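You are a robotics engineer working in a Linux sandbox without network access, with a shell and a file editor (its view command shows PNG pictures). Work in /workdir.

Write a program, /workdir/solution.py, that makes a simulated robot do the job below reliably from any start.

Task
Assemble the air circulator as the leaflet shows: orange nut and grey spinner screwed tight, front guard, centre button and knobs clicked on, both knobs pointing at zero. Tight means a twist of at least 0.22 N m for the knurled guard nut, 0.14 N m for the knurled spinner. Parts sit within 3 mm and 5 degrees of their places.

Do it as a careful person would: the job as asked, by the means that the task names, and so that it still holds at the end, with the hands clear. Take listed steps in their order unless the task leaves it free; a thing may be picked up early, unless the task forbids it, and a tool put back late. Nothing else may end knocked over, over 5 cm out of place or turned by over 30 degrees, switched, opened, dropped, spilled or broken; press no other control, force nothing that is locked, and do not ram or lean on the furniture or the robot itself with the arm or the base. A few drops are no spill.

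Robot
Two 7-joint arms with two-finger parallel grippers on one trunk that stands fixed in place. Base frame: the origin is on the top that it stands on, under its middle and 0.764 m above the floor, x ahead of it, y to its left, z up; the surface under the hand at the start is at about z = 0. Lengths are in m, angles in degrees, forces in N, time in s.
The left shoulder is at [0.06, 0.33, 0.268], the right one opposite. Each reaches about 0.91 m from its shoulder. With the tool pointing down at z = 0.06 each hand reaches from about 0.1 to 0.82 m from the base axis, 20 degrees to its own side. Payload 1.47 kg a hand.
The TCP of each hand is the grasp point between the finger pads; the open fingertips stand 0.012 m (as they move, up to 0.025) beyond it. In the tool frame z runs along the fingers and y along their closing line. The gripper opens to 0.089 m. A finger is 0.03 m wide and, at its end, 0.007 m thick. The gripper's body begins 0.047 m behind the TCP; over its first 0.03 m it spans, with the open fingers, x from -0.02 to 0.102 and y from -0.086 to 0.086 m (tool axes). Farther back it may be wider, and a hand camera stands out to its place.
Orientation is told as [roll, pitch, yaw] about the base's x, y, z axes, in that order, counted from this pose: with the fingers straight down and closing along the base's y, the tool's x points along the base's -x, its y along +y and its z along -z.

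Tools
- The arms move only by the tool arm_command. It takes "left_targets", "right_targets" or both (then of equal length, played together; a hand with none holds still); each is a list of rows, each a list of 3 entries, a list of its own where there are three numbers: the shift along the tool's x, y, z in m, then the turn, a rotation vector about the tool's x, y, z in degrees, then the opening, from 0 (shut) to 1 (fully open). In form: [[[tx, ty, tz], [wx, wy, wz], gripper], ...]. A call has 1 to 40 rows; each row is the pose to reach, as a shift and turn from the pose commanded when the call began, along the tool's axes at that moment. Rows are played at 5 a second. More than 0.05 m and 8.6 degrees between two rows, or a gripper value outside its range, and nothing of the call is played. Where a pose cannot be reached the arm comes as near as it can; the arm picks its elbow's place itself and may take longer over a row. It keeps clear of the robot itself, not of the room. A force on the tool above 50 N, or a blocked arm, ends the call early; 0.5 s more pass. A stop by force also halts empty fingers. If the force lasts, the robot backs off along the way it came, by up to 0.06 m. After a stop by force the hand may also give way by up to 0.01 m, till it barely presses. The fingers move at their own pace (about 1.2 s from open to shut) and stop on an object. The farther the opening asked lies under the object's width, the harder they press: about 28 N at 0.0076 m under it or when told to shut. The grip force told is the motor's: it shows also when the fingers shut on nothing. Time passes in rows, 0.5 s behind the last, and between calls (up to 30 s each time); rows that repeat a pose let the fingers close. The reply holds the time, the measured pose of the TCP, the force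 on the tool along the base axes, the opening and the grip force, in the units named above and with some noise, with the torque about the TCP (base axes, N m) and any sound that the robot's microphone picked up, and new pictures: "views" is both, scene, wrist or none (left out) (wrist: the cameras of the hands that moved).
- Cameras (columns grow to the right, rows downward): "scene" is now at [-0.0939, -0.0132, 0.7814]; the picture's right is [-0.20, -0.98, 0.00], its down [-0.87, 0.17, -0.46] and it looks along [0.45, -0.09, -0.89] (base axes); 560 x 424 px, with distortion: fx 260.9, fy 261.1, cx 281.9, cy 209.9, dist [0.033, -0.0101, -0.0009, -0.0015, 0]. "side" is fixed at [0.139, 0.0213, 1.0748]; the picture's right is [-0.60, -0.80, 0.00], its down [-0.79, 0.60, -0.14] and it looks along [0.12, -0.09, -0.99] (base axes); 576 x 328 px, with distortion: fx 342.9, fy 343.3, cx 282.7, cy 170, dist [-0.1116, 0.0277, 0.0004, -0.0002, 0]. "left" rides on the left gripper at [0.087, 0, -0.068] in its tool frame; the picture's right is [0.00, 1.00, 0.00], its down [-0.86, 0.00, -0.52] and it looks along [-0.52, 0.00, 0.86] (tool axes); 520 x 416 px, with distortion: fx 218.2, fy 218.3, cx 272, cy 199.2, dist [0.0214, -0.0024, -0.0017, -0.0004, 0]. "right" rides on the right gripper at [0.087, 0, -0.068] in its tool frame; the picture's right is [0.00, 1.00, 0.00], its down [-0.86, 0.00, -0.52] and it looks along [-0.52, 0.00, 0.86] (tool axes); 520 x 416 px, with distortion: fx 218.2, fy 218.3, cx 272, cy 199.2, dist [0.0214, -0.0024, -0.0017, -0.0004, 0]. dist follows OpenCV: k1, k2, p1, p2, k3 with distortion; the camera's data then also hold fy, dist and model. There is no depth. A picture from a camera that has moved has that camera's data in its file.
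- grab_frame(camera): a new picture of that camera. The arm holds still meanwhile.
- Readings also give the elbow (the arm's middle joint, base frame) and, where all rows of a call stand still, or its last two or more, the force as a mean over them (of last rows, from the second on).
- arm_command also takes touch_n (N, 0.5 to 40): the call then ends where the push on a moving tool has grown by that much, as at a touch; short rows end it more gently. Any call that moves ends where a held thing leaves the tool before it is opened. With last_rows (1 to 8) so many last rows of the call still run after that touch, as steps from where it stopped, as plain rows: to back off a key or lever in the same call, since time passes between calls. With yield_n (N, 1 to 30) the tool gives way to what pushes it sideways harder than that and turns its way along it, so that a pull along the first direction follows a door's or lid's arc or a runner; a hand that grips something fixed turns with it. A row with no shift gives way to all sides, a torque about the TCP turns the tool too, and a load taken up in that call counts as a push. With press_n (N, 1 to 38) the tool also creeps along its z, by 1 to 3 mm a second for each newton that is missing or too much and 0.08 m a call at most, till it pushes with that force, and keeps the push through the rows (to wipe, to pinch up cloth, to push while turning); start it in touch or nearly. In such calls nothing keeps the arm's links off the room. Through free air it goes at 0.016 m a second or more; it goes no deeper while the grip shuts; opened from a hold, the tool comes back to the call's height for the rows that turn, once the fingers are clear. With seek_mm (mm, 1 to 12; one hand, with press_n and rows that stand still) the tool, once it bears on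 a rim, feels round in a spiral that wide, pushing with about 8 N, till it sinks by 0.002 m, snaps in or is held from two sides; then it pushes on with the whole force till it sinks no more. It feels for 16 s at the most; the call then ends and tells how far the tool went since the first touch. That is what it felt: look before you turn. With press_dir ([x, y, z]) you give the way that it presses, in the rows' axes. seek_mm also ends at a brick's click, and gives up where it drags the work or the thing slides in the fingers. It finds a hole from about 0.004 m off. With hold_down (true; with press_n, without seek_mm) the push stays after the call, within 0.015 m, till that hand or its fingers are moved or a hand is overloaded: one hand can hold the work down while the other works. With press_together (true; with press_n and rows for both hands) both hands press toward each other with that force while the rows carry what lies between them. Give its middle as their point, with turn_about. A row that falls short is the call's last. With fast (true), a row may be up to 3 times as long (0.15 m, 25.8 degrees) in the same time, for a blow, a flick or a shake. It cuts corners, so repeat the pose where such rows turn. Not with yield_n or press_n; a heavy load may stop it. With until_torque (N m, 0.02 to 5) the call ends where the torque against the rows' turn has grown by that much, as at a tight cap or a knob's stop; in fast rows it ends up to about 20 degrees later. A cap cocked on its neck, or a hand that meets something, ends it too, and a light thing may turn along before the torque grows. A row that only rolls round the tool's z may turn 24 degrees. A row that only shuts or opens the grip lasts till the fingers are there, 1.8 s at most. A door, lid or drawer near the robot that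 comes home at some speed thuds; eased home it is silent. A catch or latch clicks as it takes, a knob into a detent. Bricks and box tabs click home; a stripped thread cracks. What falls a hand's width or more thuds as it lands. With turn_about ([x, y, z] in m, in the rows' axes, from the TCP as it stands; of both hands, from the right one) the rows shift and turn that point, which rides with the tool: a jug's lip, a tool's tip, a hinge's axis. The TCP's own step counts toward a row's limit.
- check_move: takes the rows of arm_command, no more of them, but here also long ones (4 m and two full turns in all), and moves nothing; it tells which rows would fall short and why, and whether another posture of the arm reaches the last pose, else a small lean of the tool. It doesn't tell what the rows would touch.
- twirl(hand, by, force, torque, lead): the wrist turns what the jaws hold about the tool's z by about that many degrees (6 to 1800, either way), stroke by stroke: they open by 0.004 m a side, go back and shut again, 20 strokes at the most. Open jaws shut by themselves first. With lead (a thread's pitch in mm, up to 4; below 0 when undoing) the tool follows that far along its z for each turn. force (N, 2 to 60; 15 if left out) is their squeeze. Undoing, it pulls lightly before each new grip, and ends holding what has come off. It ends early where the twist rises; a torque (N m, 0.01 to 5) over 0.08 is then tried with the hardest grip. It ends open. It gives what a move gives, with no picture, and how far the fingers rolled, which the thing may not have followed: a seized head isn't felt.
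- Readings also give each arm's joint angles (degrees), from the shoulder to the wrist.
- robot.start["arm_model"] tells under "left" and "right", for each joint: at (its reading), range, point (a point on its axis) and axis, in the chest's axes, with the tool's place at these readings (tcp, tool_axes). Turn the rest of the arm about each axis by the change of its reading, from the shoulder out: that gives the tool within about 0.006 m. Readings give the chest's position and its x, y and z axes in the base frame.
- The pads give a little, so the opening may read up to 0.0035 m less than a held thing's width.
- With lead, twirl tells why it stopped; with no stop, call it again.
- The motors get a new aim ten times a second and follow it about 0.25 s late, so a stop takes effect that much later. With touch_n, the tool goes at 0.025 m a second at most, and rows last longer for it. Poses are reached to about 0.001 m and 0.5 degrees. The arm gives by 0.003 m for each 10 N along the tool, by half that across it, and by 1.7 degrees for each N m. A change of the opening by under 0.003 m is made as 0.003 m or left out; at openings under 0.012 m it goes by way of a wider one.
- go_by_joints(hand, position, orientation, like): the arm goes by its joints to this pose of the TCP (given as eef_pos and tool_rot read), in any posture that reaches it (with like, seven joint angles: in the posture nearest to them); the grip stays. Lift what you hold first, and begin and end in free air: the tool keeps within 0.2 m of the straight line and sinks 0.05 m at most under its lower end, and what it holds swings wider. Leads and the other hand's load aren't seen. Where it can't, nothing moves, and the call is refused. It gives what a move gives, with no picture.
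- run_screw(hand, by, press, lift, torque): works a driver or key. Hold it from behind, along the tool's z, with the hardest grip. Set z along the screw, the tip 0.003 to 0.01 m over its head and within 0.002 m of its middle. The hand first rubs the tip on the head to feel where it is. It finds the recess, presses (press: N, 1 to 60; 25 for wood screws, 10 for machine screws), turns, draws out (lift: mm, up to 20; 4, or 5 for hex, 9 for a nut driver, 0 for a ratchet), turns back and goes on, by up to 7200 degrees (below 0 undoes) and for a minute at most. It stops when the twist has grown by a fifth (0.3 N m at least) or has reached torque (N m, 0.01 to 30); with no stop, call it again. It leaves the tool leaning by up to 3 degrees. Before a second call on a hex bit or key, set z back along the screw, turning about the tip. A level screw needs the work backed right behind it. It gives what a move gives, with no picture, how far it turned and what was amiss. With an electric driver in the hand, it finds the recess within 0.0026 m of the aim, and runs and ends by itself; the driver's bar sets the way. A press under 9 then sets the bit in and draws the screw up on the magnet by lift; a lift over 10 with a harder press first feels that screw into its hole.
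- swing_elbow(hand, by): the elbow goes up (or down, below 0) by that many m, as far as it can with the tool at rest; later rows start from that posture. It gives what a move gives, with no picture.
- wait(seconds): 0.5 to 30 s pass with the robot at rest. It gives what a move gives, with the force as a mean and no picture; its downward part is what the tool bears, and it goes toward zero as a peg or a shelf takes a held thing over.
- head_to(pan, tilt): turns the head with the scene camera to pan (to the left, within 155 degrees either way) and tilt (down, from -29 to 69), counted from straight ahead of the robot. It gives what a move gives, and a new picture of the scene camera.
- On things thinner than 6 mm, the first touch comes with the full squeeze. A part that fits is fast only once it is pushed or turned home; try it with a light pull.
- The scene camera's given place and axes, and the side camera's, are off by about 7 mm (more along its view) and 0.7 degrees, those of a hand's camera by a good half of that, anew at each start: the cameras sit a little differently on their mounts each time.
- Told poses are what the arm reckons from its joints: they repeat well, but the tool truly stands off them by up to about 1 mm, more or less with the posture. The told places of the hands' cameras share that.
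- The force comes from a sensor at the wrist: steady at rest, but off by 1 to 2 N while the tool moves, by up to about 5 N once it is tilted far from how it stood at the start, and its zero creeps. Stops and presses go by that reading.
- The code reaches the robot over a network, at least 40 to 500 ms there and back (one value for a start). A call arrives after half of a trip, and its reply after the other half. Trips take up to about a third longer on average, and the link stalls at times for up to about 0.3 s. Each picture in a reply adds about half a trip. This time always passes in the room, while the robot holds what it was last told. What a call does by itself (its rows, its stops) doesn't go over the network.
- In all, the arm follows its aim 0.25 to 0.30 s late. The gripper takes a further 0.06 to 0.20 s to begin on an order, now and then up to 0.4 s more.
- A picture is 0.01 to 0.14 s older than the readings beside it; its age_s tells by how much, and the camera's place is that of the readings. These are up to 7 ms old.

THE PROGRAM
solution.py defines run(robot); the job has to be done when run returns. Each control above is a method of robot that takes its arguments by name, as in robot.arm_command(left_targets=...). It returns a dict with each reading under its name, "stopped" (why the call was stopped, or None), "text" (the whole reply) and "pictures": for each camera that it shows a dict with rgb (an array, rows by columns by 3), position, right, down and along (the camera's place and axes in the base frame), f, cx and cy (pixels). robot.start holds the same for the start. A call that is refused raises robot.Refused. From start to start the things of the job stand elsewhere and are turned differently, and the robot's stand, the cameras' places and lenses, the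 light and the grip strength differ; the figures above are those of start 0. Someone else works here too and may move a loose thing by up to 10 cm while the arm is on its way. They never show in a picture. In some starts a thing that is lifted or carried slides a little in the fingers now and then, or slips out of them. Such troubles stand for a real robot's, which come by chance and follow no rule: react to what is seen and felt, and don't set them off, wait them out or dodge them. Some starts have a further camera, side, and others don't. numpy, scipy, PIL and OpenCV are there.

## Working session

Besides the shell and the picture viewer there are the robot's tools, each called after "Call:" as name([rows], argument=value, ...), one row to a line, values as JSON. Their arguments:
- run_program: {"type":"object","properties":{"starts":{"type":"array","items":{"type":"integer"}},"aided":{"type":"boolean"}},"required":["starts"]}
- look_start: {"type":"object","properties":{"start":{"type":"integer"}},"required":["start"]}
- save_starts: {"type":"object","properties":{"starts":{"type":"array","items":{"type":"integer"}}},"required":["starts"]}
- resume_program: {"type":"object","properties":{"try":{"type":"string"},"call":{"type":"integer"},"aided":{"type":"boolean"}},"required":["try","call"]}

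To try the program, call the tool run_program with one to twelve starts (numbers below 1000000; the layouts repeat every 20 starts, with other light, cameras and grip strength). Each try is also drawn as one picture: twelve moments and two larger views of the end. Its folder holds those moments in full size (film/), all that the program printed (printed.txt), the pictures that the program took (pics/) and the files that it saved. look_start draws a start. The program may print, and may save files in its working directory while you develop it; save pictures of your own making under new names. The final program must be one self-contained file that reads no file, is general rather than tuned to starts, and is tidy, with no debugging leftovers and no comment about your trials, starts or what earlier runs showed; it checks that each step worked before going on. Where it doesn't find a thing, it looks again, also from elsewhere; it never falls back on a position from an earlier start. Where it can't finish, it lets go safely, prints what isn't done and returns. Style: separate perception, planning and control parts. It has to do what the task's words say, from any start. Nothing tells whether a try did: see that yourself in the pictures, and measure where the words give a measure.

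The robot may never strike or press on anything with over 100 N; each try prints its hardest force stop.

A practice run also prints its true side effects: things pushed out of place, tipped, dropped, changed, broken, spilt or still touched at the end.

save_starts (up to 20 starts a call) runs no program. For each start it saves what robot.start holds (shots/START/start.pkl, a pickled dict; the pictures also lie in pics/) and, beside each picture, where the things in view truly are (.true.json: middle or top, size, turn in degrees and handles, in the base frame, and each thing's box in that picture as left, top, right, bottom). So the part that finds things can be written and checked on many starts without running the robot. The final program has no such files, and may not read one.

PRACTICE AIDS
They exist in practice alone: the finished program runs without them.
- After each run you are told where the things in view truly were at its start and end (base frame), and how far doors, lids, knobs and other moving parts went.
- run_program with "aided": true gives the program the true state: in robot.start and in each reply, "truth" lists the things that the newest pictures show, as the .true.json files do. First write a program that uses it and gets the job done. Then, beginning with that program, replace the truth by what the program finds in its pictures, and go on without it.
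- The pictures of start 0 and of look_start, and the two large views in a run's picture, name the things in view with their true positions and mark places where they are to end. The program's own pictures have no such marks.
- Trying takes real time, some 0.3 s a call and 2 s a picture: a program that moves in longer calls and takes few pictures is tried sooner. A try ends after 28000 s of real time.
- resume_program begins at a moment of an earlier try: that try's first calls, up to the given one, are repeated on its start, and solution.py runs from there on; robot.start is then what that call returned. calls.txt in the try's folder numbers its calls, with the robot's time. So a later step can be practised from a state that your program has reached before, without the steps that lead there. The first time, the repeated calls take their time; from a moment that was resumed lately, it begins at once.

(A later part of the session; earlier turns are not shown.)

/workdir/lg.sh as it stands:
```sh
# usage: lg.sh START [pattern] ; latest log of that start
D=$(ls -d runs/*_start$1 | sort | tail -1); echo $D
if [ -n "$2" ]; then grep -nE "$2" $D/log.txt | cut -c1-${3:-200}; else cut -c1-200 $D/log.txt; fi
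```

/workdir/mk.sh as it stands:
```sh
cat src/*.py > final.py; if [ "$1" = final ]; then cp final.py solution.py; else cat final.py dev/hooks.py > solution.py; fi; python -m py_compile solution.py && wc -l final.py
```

Call:
run_program(starts=[705,707,710,711,713,715], aided=true)

```text
start 705: the program ran to its end; ended at 1445 s after 714 calls; force stops 0; side effects: none; picture: runs/076_start705/film.png
truly, at the start (base frame, m): fan motor stand middle [0.322, 0.042, 0.082], turned -90.0 degrees; rear fan guard middle [0.412, 0.316, 0.032], turned -90.0 degrees; fan rotor middle [0.256, 0.204, 0.022], turned -90.0 degrees; knurled guard nut middle [0.354, -0.084, 0.015], turned -90.0 degrees; knurled spinner middle [0.259, -0.083, 0.019], turned -90.0 degrees; front fan guard middle [0.408, -0.229, 0.038], turned -90.0 degrees; centre button middle [0.254, -0.158, 0.017], turned -90.0 degrees; fan control knob middle [0.257, 0.332, 0.018], turned -90.0 degrees; fan control knob middle [0.253, -0.248, 0.018], turned -90.0 degrees; air circulator leaflet middle [0.637, 0.103, 0.133], turned -91.0 degrees; rubber mallet middle [0.36, -0.45, 0.029], turned 6.0 degrees; air circulator kit board middle [0.345, 0.041, 0.005], turned -90.0 degrees; tape measure middle [0.62, -0.175, 0.033], turned -60.0 degrees; spray bottle trigger middle [0.667, -0.516, 0.225], turned to -0.0 degrees (shut 0.0, open 20.0); sponge middle [0.68, -0.38, 0.016]; right tool box catch middle [0.338, -0.627, 0.132], turned to 0.0 degrees (shut 0.0, open 100.0)
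truly, at the end (base frame, m): fan motor stand middle [0.322, 0.041, 0.082], turned -91.0 degrees; rear fan guard middle [0.361, 0.04, 0.122], turned -120.0 degrees; fan rotor middle [0.362, 0.037, 0.131], turned -28.0 degrees; knurled guard nut middle [0.36, 0.041, 0.108], turned 17.0 degrees; knurled spinner middle [0.36, 0.041, 0.154], turned -56.0 degrees; front fan guard middle [0.408, -0.229, 0.038], turned -90.0 degrees; centre button middle [0.254, -0.158, 0.017], turned -90.0 degrees; fan control knob middle [0.254, 0.073, 0.046], turned -91.0 degrees; fan control knob middle [0.253, 0.011, 0.046], turned -90.0 degrees; air circulator kit board middle [0.345, 0.041, 0.005], turned -90.0 degrees; air circulator leaflet middle [0.637, 0.103, 0.133], turned -91.0 degrees; right tool box catch middle [0.338, -0.627, 0.132], turned to 0.0 degrees (shut 0.0, open 100.0); tape measure middle [0.62, -0.175, 0.033], turned -60.0 degrees; yellow t-shirt middle [0.076, -0.627, 0.011], its own corners (two of the hem, then the upper outer ends) [[0.186, -0.6, 0.013], [0.185, -0.675, 0.008], [0.106, -0.694, 0.009], [0.106, -0.564, 0.011]], the middle of its top edge [0.188, -0.623, 0.009], 29% lying open; tool box lid middle [0.45, -0.737, 0.166], turned to -0.0 degrees (shut 0.0, open 105.0)
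truly, parts that move: spray bottle trigger turns from 0 (shut) to 20 (open) degrees: -0 at the start, -0 to -0 on the way, -0 at the end; right tool box catch turns from 0 (shut) to 100 (open) degrees: 0 at the start, 0 to 0 on the way, 0 at the end; left tool box catch turns from 0 (shut) to 100 (open) degrees: 0 at the start, 0 to 0 on the way, 0 at the end; tool box lid turns from 0 (shut) to 105 (open) degrees: -0 at the start, -0 to -0 on the way, -0 at the end
Mishap: the rear guard has moved.
Mishap: the spinner was dropped on purpose.
Moving the rotor to get at the spinner.
Mishap: the rotor slipped out of the fingers.
ENOUGH far enough
cpu 101 real 1652 calls 601 looks 112

start 707: the program ran to its end; ended at 2146 s after 945 calls; force stops 0; side effects: none; picture: runs/076_start707/film.png
truly, at the start (base frame, m): fan motor stand middle [0.32, 0.041, 0.082], turned -91.0 degrees; rear fan guard middle [0.413, 0.314, 0.032], turned -91.0 degrees; fan rotor middle [0.256, 0.203, 0.022], turned -91.0 degrees; knurled guard nut middle [0.352, -0.085, 0.015], turned -91.0 degrees; knurled spinner middle [0.257, -0.083, 0.019], turned -91.0 degrees; front fan guard middle [0.404, -0.231, 0.038], turned -91.0 degrees; centre button middle [0.25, -0.158, 0.017], turned -91.0 degrees; fan control knob middle [0.258, 0.332, 0.018], turned -91.0 degrees; fan control knob middle [0.249, -0.248, 0.018], turned -91.0 degrees; air circulator kit board middle [0.344, 0.04, 0.005], turned -91.0 degrees; air circulator leaflet middle [0.634, 0.101, 0.133], turned -91.0 degrees; rubber mallet middle [0.36, -0.45, 0.029], turned 6.0 degrees; tape measure middle [0.62, -0.175, 0.033], turned -60.0 degrees
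truly, at the end (base frame, m): fan motor stand middle [0.321, 0.039, 0.082], turned -92.0 degrees; rear fan guard middle [0.359, 0.038, 0.122], turned -133.0 degrees; fan rotor middle [0.355, 0.036, 0.131], turned -121.0 degrees; knurled guard nut middle [0.359, 0.038, 0.108], turned -42.0 degrees; knurled spinner middle [0.359, 0.038, 0.154], turned -97.0 degrees; front fan guard middle [0.404, -0.231, 0.038], turned -91.0 degrees; centre button middle [0.251, -0.158, 0.017], turned -91.0 degrees; fan control knob middle [0.254, 0.073, 0.046], turned -92.0 degrees; fan control knob middle [0.251, 0.011, 0.046], turned -93.0 degrees; air circulator kit board middle [0.344, 0.04, 0.005], turned -91.0 degrees; air circulator leaflet middle [0.634, 0.101, 0.133], turned -91.0 degrees; tape measure middle [0.62, -0.175, 0.033], turned -60.0 degrees
truly, parts that move: spray bottle trigger turns from 0 (shut) to 20 (open) degrees: -0 at the start, -0 to -0 on the way, -0 at the end; right tool box catch turns from 0 (shut) to 100 (open) degrees: 0 at the start, 0 to 0 on the way, 0 at the end; left tool box catch turns from 0 (shut) to 100 (open) degrees: 0 at the start, 0 to 0 on the way, 0 at the end; tool box lid turns from 0 (shut) to 105 (open) degrees: -0 at the start, -0 to -0 on the way, -0 at the end
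Mishap: the knob has moved.
Mishap: the spinner was dropped on purpose.
Moving the rotor to get at the spinner.
Mishap: the rotor is caught.
Mishap: the rotor is caught.
Mishap: the rotor is caught.
Mishap: the rotor is caught.
Mishap: the rotor is caught.
Mishap: the fingers did not close on the spinner.
ENOUGH far enough
cpu 310 real 2271 calls 788 looks 156

start 710: the program ran to its end; ended at 1202 s after 629 calls; force stops 0; side effects: none; picture: runs/076_start710/film.png
truly, at the start (base frame, m): fan motor stand middle [0.313, -0.17, 0.082], turned -89.0 degrees; rear fan guard middle [0.399, 0.106, 0.032], turned -89.0 degrees; fan rotor middle [0.244, -0.009, 0.022], turned -89.0 degrees; knurled guard nut middle [0.348, -0.294, 0.015], turned -89.0 degrees; knurled spinner middle [0.253, -0.296, 0.019], turned -89.0 degrees; front fan guard middle [0.405, -0.439, 0.038], turned -89.0 degrees; centre button middle [0.249, -0.371, 0.017], turned -89.0 degrees; fan control knob middle [0.243, 0.119, 0.018], turned -89.0 degrees; fan control knob middle [0.25, -0.461, 0.018], turned -89.0 degrees; rubber mallet middle [0.36, -0.65, 0.029], turned 6.0 degrees; spray bottle trigger middle [0.667, -0.716, 0.225], turned to -0.0 degrees (shut 0.0, open 20.0); air circulator kit board middle [0.337, -0.169, 0.005], turned -89.0 degrees; right tool box catch middle [0.338, -0.827, 0.132], turned to 0.0 degrees (shut 0.0, open 100.0); air circulator leaflet middle [0.643, -0.058, 0.133], turned -91.0 degrees; tape measure middle [0.62, -0.375, 0.033], turned -60.0 degrees; left tool box catch middle [0.562, -0.827, 0.132], turned to 0.0 degrees (shut 0.0, open 100.0)
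truly, at the end (base frame, m): fan motor stand middle [0.314, -0.177, 0.082], turned -85.0 degrees; rear fan guard middle [0.353, -0.174, 0.122], turned -85.0 degrees; fan rotor middle [0.348, -0.175, 0.131], turned -119.0 degrees; knurled guard nut middle [0.352, -0.173, 0.108], turned 9.0 degrees; knurled spinner middle [0.352, -0.173, 0.154], turned -58.0 degrees; front fan guard middle [0.406, -0.439, 0.038], turned -89.0 degrees; centre button middle [0.25, -0.371, 0.017], turned -89.0 degrees; fan control knob middle [0.243, -0.152, 0.046], turned -84.0 degrees; fan control knob middle [0.249, -0.214, 0.046], turned -84.0 degrees; air circulator kit board middle [0.338, -0.169, 0.005], turned -89.0 degrees; air circulator leaflet middle [0.643, -0.058, 0.133], turned -91.0 degrees; tape measure middle [0.62, -0.375, 0.033], turned -60.0 degrees; white side panel middle [0.414, 0.812, 0.116], turned -80.0 degrees
truly, parts that move: spray bottle trigger turns from 0 (shut) to 20 (open) degrees: -0 at the start, -0 to -0 on the way, -0 at the end; right tool box catch turns from 0 (shut) to 100 (open) degrees: 0 at the start, 0 to 0 on the way, 0 at the end; left tool box catch turns from 0 (shut) to 100 (open) degrees: 0 at the start, 0 to 0 on the way, 0 at the end; tool box lid turns from 0 (shut) to 105 (open) degrees: -0 at the start, -0 to -0 on the way, -0 at the end
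Mishap: the guard nut has moved.
Mishap: the spinner was dropped on purpose.
ENOUGH far enough
cpu 45 real 1694 calls 547 looks 81

start 711: the program ran to its end; ended at 1274 s after 664 calls; force stops 0; side effects: none; picture: runs/076_start711/film.png
truly, at the start (base frame, m): fan motor stand middle [0.278, -0.161, 0.082], turned -90.0 degrees; rear fan guard middle [0.367, 0.114, 0.032], turned -90.0 degrees; fan rotor middle [0.211, 0.001, 0.022], turned -90.0 degrees; knurled guard nut middle [0.311, -0.286, 0.015], turned -90.0 degrees; knurled spinner middle [0.216, -0.286, 0.019], turned -90.0 degrees; front fan guard middle [0.366, -0.431, 0.038], turned -90.0 degrees; centre button middle [0.211, -0.361, 0.017], turned -90.0 degrees; fan control knob middle [0.212, 0.129, 0.018], turned -90.0 degrees; fan control knob middle [0.211, -0.451, 0.018], turned -90.0 degrees; air circulator leaflet middle [0.596, -0.079, 0.133], turned -90.0 degrees; air circulator kit board middle [0.301, -0.161, 0.005], turned -90.0 degrees; rubber mallet middle [0.31, -0.65, 0.029], turned 6.0 degrees; right tool box catch middle [0.288, -0.827, 0.132], turned to 0.0 degrees (shut 0.0, open 100.0); left tool box catch middle [0.512, -0.827, 0.132], turned to 0.0 degrees (shut 0.0, open 100.0); tape measure middle [0.57, -0.375, 0.033], turned -60.0 degrees; spray bottle middle [0.63, -0.75, 0.135], turned -70.0 degrees
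truly, at the end (base frame, m): fan motor stand middle [0.275, -0.162, 0.082], turned -93.0 degrees; rear fan guard middle [0.315, -0.164, 0.122], turned -83.0 degrees; fan rotor middle [0.309, -0.165, 0.131], turned -129.0 degrees; knurled guard nut middle [0.313, -0.164, 0.108], turned -114.0 degrees; knurled spinner middle [0.313, -0.164, 0.154], turned 134.0 degrees; front fan guard middle [0.366, -0.431, 0.038], turned -90.0 degrees; centre button middle [0.211, -0.361, 0.017], turned -90.0 degrees; fan control knob middle [0.205, -0.19, 0.046], turned -92.0 degrees; fan control knob middle [0.208, -0.128, 0.046], turned -90.0 degrees; air circulator kit board middle [0.302, -0.161, 0.005], turned -90.0 degrees; air circulator leaflet middle [0.596, -0.079, 0.133], turned -90.0 degrees; tape measure middle [0.57, -0.375, 0.033], turned -60.0 degrees; white side panel middle [0.364, 0.811, 0.116], turned -80.0 degrees; white side panel middle [0.402, 0.557, 0.107], turned -77.0 degrees
truly, parts that move: right tool box catch turns from 0 (shut) to 100 (open) degrees: 0 at the start, 0 to 0 on the way, 0 at the end; left tool box catch turns from 0 (shut) to 100 (open) degrees: 0 at the start, 0 to 0 on the way, 0 at the end; tool box lid turns from 0 (shut) to 105 (open) degrees: -0 at the start, -0 to -0 on the way, -0 at the end; spray bottle trigger turns from 0 (shut) to 20 (open) degrees: -0 at the start, -0 to -0 on the way, -0 at the end
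Mishap: the knob has moved.
Mishap: the guard nut slipped out of the fingers.
Mishap: the spinner was dropped on purpose.
ENOUGH far enough
cpu 93 real 1527 calls 554 looks 109

start 713: the program ran to its end; ended at 1190 s after 625 calls; force stops 0; side effects: none; picture: runs/076_start713/film.png
truly, at the start (base frame, m): fan motor stand middle [0.362, -0.196, 0.082], turned -93.0 degrees; rear fan guard middle [0.408, 0.082, 0.032], turned -90.0 degrees; fan rotor middle [0.252, -0.031, 0.022], turned -90.0 degrees; knurled guard nut middle [0.343, -0.309, 0.015], turned 95.0 degrees; knurled spinner middle [0.256, -0.317, 0.019], turned -90.0 degrees; front fan guard middle [0.405, -0.463, 0.038], turned -90.0 degrees; centre button middle [0.25, -0.392, 0.017], turned -90.0 degrees; fan control knob middle [0.254, 0.098, 0.018], turned -90.0 degrees; fan control knob middle [0.25, -0.482, 0.018], turned -90.0 degrees; tape measure middle [0.62, -0.425, 0.033], turned -60.0 degrees; rubber mallet middle [0.36, -0.7, 0.029], turned 6.0 degrees; spray bottle trigger middle [0.667, -0.766, 0.225], turned to -0.0 degrees (shut 0.0, open 20.0); air circulator leaflet middle [0.63, -0.145, 0.133], turned -91.0 degrees; air circulator kit board middle [0.342, -0.193, 0.005], turned -90.0 degrees; sponge middle [0.68, -0.63, 0.016]
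truly, at the end (base frame, m): fan motor stand middle [0.362, -0.196, 0.082], turned -94.0 degrees; rear fan guard middle [0.401, -0.199, 0.122], turned -91.0 degrees; fan rotor middle [0.396, -0.2, 0.131], turned -129.0 degrees; knurled guard nut middle [0.401, -0.199, 0.108], turned -142.0 degrees; knurled spinner middle [0.401, -0.199, 0.154], turned -5.0 degrees; front fan guard middle [0.405, -0.463, 0.038], turned -90.0 degrees; centre button middle [0.25, -0.392, 0.017], turned -90.0 degrees; fan control knob middle [0.296, -0.161, 0.046], turned -94.0 degrees; fan control knob middle [0.292, -0.223, 0.046], turned -94.0 degrees; air circulator kit board middle [0.342, -0.193, 0.005], turned -90.0 degrees; air circulator leaflet middle [0.63, -0.145, 0.133], turned -91.0 degrees; tape measure middle [0.62, -0.425, 0.033], turned -60.0 degrees; white side panel middle [0.414, 0.762, 0.116], turned -80.0 degrees
truly, parts that move: spray bottle trigger turns from 0 (shut) to 20 (open) degrees: -0 at the start, -0 to -0 on the way, -0 at the end; left tool box catch turns from 0 (shut) to 100 (open) degrees: 0 at the start, 0 to 0 on the way, 0 at the end
Mishap: the knob slipped out of the fingers.
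Mishap: the guard nut has moved.
Mishap: the spinner was dropped on purpose.
ENOUGH far enough
cpu 94 real 1405 calls 519 looks 105

start 715: the program ran to its end; ended at 1478 s after 680 calls; force stops 0; side effects: none; picture: runs/076_start715/film.png
truly, at the start (base frame, m): fan motor stand middle [0.339, -0.132, 0.082], turned -95.0 degrees; rear fan guard middle [0.36, 0.145, 0.032], turned -90.0 degrees; fan rotor middle [0.204, 0.032, 0.022], turned -90.0 degrees; knurled guard nut middle [0.31, -0.269, 0.015], turned 83.0 degrees; knurled spinner middle [0.21, -0.255, 0.019], turned -90.0 degrees; front fan guard middle [0.36, -0.4, 0.038], turned -90.0 degrees; centre button middle [0.205, -0.33, 0.017], turned -90.0 degrees; fan control knob middle [0.205, 0.16, 0.018], turned -90.0 degrees; fan control knob middle [0.205, -0.42, 0.018], turned -90.0 degrees; air circulator leaflet middle [0.59, -0.045, 0.133], turned -90.0 degrees; air circulator kit board middle [0.295, -0.13, 0.005], turned -90.0 degrees; rubber mallet middle [0.31, -0.6, 0.029], turned 6.0 degrees; tape measure middle [0.57, -0.325, 0.033], turned -60.0 degrees; right tool box catch middle [0.288, -0.777, 0.132], turned to 0.0 degrees (shut 0.0, open 100.0); left tool box catch middle [0.512, -0.777, 0.132], turned to 0.0 degrees (shut 0.0, open 100.0); sponge middle [0.63, -0.53, 0.016]
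truly, at the end (base frame, m): fan motor stand middle [0.339, -0.132, 0.082], turned -96.0 degrees; rear fan guard middle [0.378, -0.136, 0.122], turned -81.0 degrees; fan rotor middle [0.372, -0.137, 0.131], turned -135.0 degrees; knurled guard nut middle [0.377, -0.137, 0.108], turned -173.0 degrees; knurled spinner middle [0.377, -0.137, 0.154], turned -161.0 degrees; front fan guard middle [0.36, -0.4, 0.038], turned -90.0 degrees; centre button middle [0.205, -0.33, 0.017], turned -90.0 degrees; fan control knob middle [0.274, -0.094, 0.046], turned -95.0 degrees; fan control knob middle [0.267, -0.156, 0.046], turned -95.0 degrees; air circulator kit board middle [0.295, -0.13, 0.005], turned -90.0 degrees; air circulator leaflet middle [0.59, -0.045, 0.133], turned -90.0 degrees; tape measure middle [0.57, -0.325, 0.033], turned -60.0 degrees; white side panel middle [0.402, 0.607, 0.107], turned -77.0 degrees; white side panel middle [0.364, 0.861, 0.116], turned -80.0 degrees; clear screwdriver middle [0.233, 0.654, 0.006], turned -87.0 degrees
truly, parts that move: right tool box catch turns from 0 (shut) to 100 (open) degrees: 0 at the start, 0 to 0 on the way, 0 at the end; left tool box catch turns from 0 (shut) to 100 (open) degrees: 0 at the start, 0 to 0 on the way, 0 at the end; tool box lid turns from 0 (shut) to 105 (open) degrees: -0 at the start, -0 to -0 on the way, -0 at the end; spray bottle trigger turns from 0 (shut) to 20 (open) degrees: -0 at the start, -0 to -0 on the way, -0 at the end
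Mishap: the spinner was dropped on purpose.
Moving the rotor to get at the spinner.
ENOUGH far enough
cpu 94 real 1770 calls 569 looks 110
```

```bash
cd /workdir; sh lg.sh 707 'INJECT|FOUND|RELOC|>>>|rotor:.*(close_on|lift.feel) arm_co[13] |rotor_grasp' 210 | tail -52
```

```text
477:>>> Mishap: the spinner was dropped on purpose.
684:        FOUND lost False astray True spinner [0.3256 0.0978 0.1315] tilt 86 toward -48 q0.68 err [1.6 0.8 0.5] true tilt 95
685:        RELOC spinner None
686:>>> Moving the rotor to get at the spinner.
687:        RELOC rotor (np.float64(0.0), 'left lean 0.0 swing 0.0 tilt 0.0 open 0.060 pick 320 put 350 cost 0.0', array([0.403 , 0.2421, 0.009 ]))
691:1180.5 l rotor:relocate.grasp.close_on arm_co3  [0.3595 0.0384 0.1969] h-40.0 l-0.2 F[ 1.   0.5 -0.3] Mz-0.01 g0.0599 q3 5
693:1185.0 l rotor:relocate.grasp.close_on arm_co1  [0.3591 0.0383 0.1618] h-40.1 l0.2 F[-0.5 -2.1  0.1] Mz0.01 g0.0392 q3 5
694:       look 089_rotor_grasp.pkl held est-true [-1.1201 -0.0433  2.9112] tilt 2 yaw -19.1
695:1187.2 l rotor:relocate.lift.feel arm_co3  [0.3589 0.0382 0.1641] h-40.0 l0.1 F[0.  0.1 0.3] Mz0.03 g0.0392 q3 5 stopped in row 3 (left hand): the force on the tool changed by as much as was asked; the comm
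699:>>> Mishap: the rotor is caught.
746:        FOUND lost False astray True rotor [0.3599 0.0379 0.131 ] tilt 0 toward 0 q0.00 err [ 3.9  1.9 -0. ] true tilt 2
747:        RELOC rotor (np.float64(0.0), 'left lean 0.0 swing 0.0 tilt 0.0 open 0.060 pick 290 put 350 cost 0.0', array([0.403 , 0.2421, 0.009 ]))
751:1253.0 l rotor:relocate.grasp.close_on arm_co3  [0.3598 0.038  0.1968] h-69.6 l-0.1 F[ 0.6  0.6 -0.1] Mz-0.01 g0.0599 q3 2
753:1257.3 l rotor:relocate.grasp.close_on arm_co1  [0.3594 0.0374 0.1628] h-70.1 l-0.2 F[0.9 0.4 0.2] Mz0.0 g0.0392 q3 2
754:       look 096_rotor_grasp.pkl held est-true [-0.8201 -0.9433  2.9112] tilt 2 yaw -49.1
755:1259.5 l rotor:relocate.lift.feel arm_co3  [0.3593 0.0375 0.165 ] h-70.0 l-0.2 F[0.2 0.7 0.5] Mz0.02 g0.0392 q3 2 stopped in row 3 (left hand): the force on the tool changed by as much as was asked; the com
759:>>> Mishap: the rotor is caught.
806:        FOUND lost False astray True rotor [0.3599 0.0379 0.131 ] tilt 0 toward 0 q0.00 err [ 3.9  1.9 -0. ] true tilt 2
807:        RELOC rotor (np.float64(0.1), 'left lean 0.0 swing 0.0 tilt 0.0 open 0.060 pick 260 put 350 cost 0.1', array([0.403 , 0.2421, 0.009 ]))
810:1322.5 l rotor:relocate.grasp.close_on arm_co3  [0.3602 0.0387 0.1972] h-100.1 l0.1 F[0.8 0.2 0.2] Mz0.0 g0.0599 q3 4
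812:1326.8 l rotor:relocate.grasp.close_on arm_co1  [0.3595 0.0377 0.162 ] h-99.6 l-0.0 F[-0.5  0.1  0.6] Mz0.0 g0.0392 q3 5
813:       look 103_rotor_grasp.pkl held est-true [-0.7201 -0.6433  2.1112] tilt 1 yaw -78.6
814:1329.0 l rotor:relocate.lift.feel arm_co3  [0.3589 0.038  0.1634] h-99.6 l0.1 F[0.1 0.8 0.2] Mz0.01 g0.0392 q3 5 stopped in row 3 (left hand): the force on the tool changed by as much as was asked; the comm
818:>>> Mishap: the rotor is caught.
864:        FOUND lost False astray True rotor [0.36   0.0378 0.131 ] tilt 0 toward 0 q0.00 err [ 4.   1.8 -0. ] true tilt 2
865:        RELOC rotor (np.float64(0.3), 'left lean 0.0 swing 0.0 tilt 0.0 open 0.060 pick 350 put 350 cost 0.2', array([0.403 , 0.2421, 0.009 ]))
869:1394.1 l rotor:relocate.grasp.close_on arm_co3  [0.3604 0.0381 0.1983] h-10.1 l-0.3 F[ 0.5 -0.1 -0.1] Mz-0.02 g0.0599 q3 4
871:1398.8 l rotor:relocate.grasp.close_on arm_co1  [0.3597 0.0379 0.1615] h-9.8 l0.1 F[1.  0.4 0.4] Mz0.0 g0.0392 q3 4
872:       look 110_rotor_grasp.pkl held est-true [-0.5201 -0.4433  1.6112] tilt 2 yaw 11.2
873:1400.8 l rotor:relocate.lift.feel arm_co3  [0.3592 0.038  0.1636] h-9.7 l0.1 F[0.  0.8 0.3] Mz0.04 g0.0392 q3 4 stopped in row 3 (left hand): the force on the tool changed by as much as was asked; the comma
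877:>>> Mishap: the rotor is caught.
924:        FOUND lost False astray True rotor [0.3598 0.0378 0.131 ] tilt 0 toward 0 q0.00 err [ 3.8  1.8 -0. ] true tilt 2
925:        RELOC rotor (np.float64(0.4), 'left lean 0.0 swing 0.0 tilt 0.0 open 0.060 pick 80 put 350 cost 0.4', array([0.403 , 0.2421, 0.009 ]))
928:1464.1 l rotor:relocate.grasp.close_on arm_co3  [0.3597 0.0378 0.1969] h80.3 l-0.0 F[ 1.   0.2 -0.3] Mz-0.01 g0.0599 q3 4
930:1468.9 l rotor:relocate.grasp.close_on arm_co1  [0.3593 0.0379 0.1616] h79.8 l-0.1 F[-1.4  0.6  1.3] Mz-0.01 g0.0392 q3 4
931:       look 117_rotor_grasp.pkl held est-true [-0.9201 -0.4433  1.7112] tilt 1 yaw 100.8
932:1471.2 l rotor:relocate.lift.feel arm_co3  [0.3594 0.0379 0.1628] h79.8 l-0.1 F[-0.4  0.5  0.3] Mz-0.01 g0.0392 q3 5 stopped in row 3 (left hand): the force on the tool changed by as much as was asked; the 
936:>>> Mishap: the rotor is caught.
982:        FOUND lost False astray True rotor [0.3596 0.0381 0.131 ] tilt 0 toward 0 q0.00 err [ 3.6  2.1 -0. ] true tilt 2
983:        RELOC rotor (np.float64(0.5), 'left lean 0.0 swing 0.0 tilt 0.0 open 0.060 pick 30 put 350 cost 0.5', array([0.403 , 0.2421, 0.009 ]))
986:1531.3 l rotor:relocate.grasp.close_on arm_co3  [0.3594 0.0377 0.197 ] h30.1 l0.3 F[ 0.6  0.1 -0.3] Mz-0.01 g0.0599 q3 -0
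988:1536.1 l rotor:relocate.grasp.close_on arm_co1  [0.3601 0.038  0.1627] h30.1 l-0.2 F[0.5 0.1 0.3] Mz0.0 g0.0395 q3 0
989:       look 124_rotor_grasp.pkl held est-true [-0.1201  0.6567  0.8112] tilt 0 yaw 51.1
990:1538.3 l rotor:relocate.lift.feel arm_co3  [0.36   0.0378 0.1679] h30.1 l-0.4 F[ 0.8  0.1 -1.1] Mz0.0 g0.0395 q3 0
1035:        FOUND lost False astray False rotor [0.4032 0.2426 0.022 ] tilt 0 toward 0 q0.89 err [ 5.2 -0.4 -0. ] true tilt 0
1037:        RELOC spinner (np.float64(22.4), 'left lean 13.0 swing 0.0 tilt 90.0 open 0.039 pick 300 put 290 cost 22.4', array([ 0.2208, -0.081 ,  0.009 ]))
1045:>>> Mishap: the fingers did not close on the spinner.
1095:        FOUND lost False astray True spinner [0.3224 0.0662 0.1126] tilt 180 toward 0 q0.92 err [1.4 0.2 0.6] true tilt 180
1216:        FOUND lost False astray False spinner [ 0.2222 -0.0811  0.019 ] tilt 0 toward 0 q0.98 err [ 1.2  0.9 -0. ] true tilt 0
1235:1870.2 l rotor:mount.grasp.close_on arm_co1  [0.4026 0.2419 0.0528] h-9.6 l-0.1 F[0.8 0.3 0.2] Mz0.0 g0.0395 q3 1
1236:       look 147_rotor_grasp.pkl held est-true [-0.1144 -0.1866 -0.0003] tilt 0 yaw 61.0
1342:>>> ENOUGH far enough
```

```bash
cd /workdir; for s in 705 710 711 713 715; do sh lg.sh $s 'INJECT|FOUND|RELOC spi|>>>' 150 | sed -n '/INJECT/,$p' | cut -d: -f2- ; echo; done
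```

```text
        INJECT spinner
>>> Mishap: the spinner was dropped on purpose.
        FOUND lost False astray True spinner [0.3926 0.0034 0.1128] tilt 180 toward 0 q0.84 err [ 1.6 -0.6  0.8] true tilt 180
        RELOC spinner None
>>> Moving the rotor to get at the spinner.
        FOUND lost False astray False rotor [0.4124 0.2238 0.022 ] tilt 0 toward 0 q0.88 err [ 4.4  2.8 -0. ] true tilt 0
        FOUND lost False astray True spinner [0.3924 0.0036 0.1117] tilt 180 toward 0 q0.85 err [ 1.4 -0.4 -0.3] true tilt 180
        FOUND lost False astray False spinner [ 0.2239 -0.0837  0.019 ] tilt 0 toward 0 q0.97 err [-0.1 -0.7  0. ] true tilt 0
>>> Mishap: the rotor slipped out of the fingers.
        FOUND lost False astray False rotor [0.4109 0.1707 0.022 ] tilt 0 toward 0 q0.89 err [ 4.9  2.7 -0. ] true tilt 0
>>> ENOUGH far enough

        INJECT spinner
>>> Mishap: the spinner was dropped on purpose.
        FOUND lost False astray True spinner [ 0.3665 -0.2529  0.1555] tilt 0 toward 0 q0.79 err [-0.5  0.1  0.5] true tilt 0
        RELOC spinner (np.float64(0.1), 'right lean 0.0 swing 0.0 tilt 0.0 open 0.055 pick 10 put 340 cost 0.0', array([ 0.2685, -0.4815,  0.009 ]
        FOUND lost False astray False spinner [ 0.2691 -0.4816  0.019 ] tilt 0 toward 0 q0.98 err [ 0.1  0.4 -0. ] true tilt 0
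>>> ENOUGH far enough

        INJECT spinner
>>> Mishap: the spinner was dropped on purpose.
        FOUND lost False astray True spinner [ 0.3752 -0.1326  0.1416] tilt 77 toward -161 q0.81 err [ 1.2  1.4 -0.4] true tilt 60
        RELOC spinner (np.float64(21.9), 'right lean -13.0 swing 0.0 tilt -90.0 open 0.039 pick 20 put 10 cost 21.9', array([0.4175, 0.0275, 0.009
        FOUND lost False astray True spinner [0.414  0.0282 0.0241] tilt 86 toward -167 q0.74 err [1.  1.2 0.1] true tilt 85
        RELOC spinner (np.float64(0.4), 'left lean -35.0 swing 68.0 tilt 22.0 open 0.055 pick 190 put 0 cost 0.5', array([0.4175, 0.0275, 0.009 ])
        FOUND lost False astray False spinner [0.4126 0.0282 0.019 ] tilt 0 toward 0 q0.97 err [-1.4  0.2 -0. ] true tilt 0
>>> ENOUGH far enough

        INJECT spinner
>>> Mishap: the spinner was dropped on purpose.
        FOUND lost False astray True spinner [ 0.3646 -0.2474  0.1353] tilt 160 toward -38 q0.84 err [-0.4 -1.4 -0.7] true tilt 148
        RELOC spinner (np.float64(0.0), 'right lean 7.0 swing 0.0 tilt 180.0 open 0.055 pick 50 put 320 cost 23.3', array([ 0.3115, -0.3545,  0.00
        FOUND lost False astray True spinner [ 0.3105 -0.3635  0.019 ] tilt 180 toward 0 q0.79 err [ 1.5 -1.5 -0. ] true tilt 180
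        FOUND lost False astray False spinner [0.3805 0.0282 0.019 ] tilt 0 toward 0 q0.96 err [0.5 1.2 0. ] true tilt 0
>>> ENOUGH far enough

        INJECT spinner
>>> Mishap: the spinner was dropped on purpose.
        FOUND lost False astray True spinner [ 0.3117 -0.1436  0.1132] tilt 180 toward 0 q0.81 err [-1.3  0.4  1.2] true tilt 180
        RELOC spinner None
>>> Moving the rotor to get at the spinner.
        FOUND lost False astray False rotor [0.3602 0.0566 0.022 ] tilt 0 toward 0 q0.96 err [3.2 2.6 0. ] true tilt 0
        FOUND lost False astray True spinner [ 0.3121 -0.1435  0.1124] tilt 180 toward 0 q0.83 err [-0.9 -0.5  0.4] true tilt 180
        RELOC spinner (np.float64(0.0), 'right lean 13.0 swing 0.0 tilt 180.0 open 0.055 pick 10 put 90 cost 22.2', array([ 0.1835, -0.1105,  0.00
        FOUND lost False astray True spinner [ 0.183  -0.1095  0.019 ] tilt 180 toward 0 q0.75 err [-1.   0.5 -0. ] true tilt 180
        FOUND lost False astray False spinner [0.2446 0.0177 0.019 ] tilt 0 toward 0 q0.94 err [ 0.6 -1.3  0. ] true tilt 0
>>> ENOUGH far enough
```

```bash
cd /workdir; sh mk.sh final; cp solution.py solution_077.py; rm -rf src_077; cp -r src src_077; awk 'length>120' solution.py | wc -l; python -m pyflakes solution.py 2>&1 | head; grep -nE 'truth|pickle|open\(.*["'"'"']|INJECT' solution.py | head -3
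for r in 067 074 076; do echo run $r: $(ls -d runs/${r}_* | wc -l) starts; find runs/${r}_* -type f -printf '%TT\n' | cut -c1-8 | sort | sed -n '1p;$p' | tr '\n' ' '; echo; done; ls -l --time-style=full-iso solution_074.py solution_067.py | cut -c24-; uptime
```

```text
2269 final.py
0
python3.13: No module named pyflakes
run 067: 12 starts
00:00:00 19:48:09 
run 074: 12 starts
00:00:00 02:48:25 
run 076: 6 starts
00:00:00 04:59:24 
t 110053 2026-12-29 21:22:15.155284598 +0000 solution_067.py
t 112523 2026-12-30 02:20:29.488705866 +0000 solution_074.py
 06:34:32 up 1 day,  5:05,  0 users,  load average: 0.01, 0.02, 0.00
```

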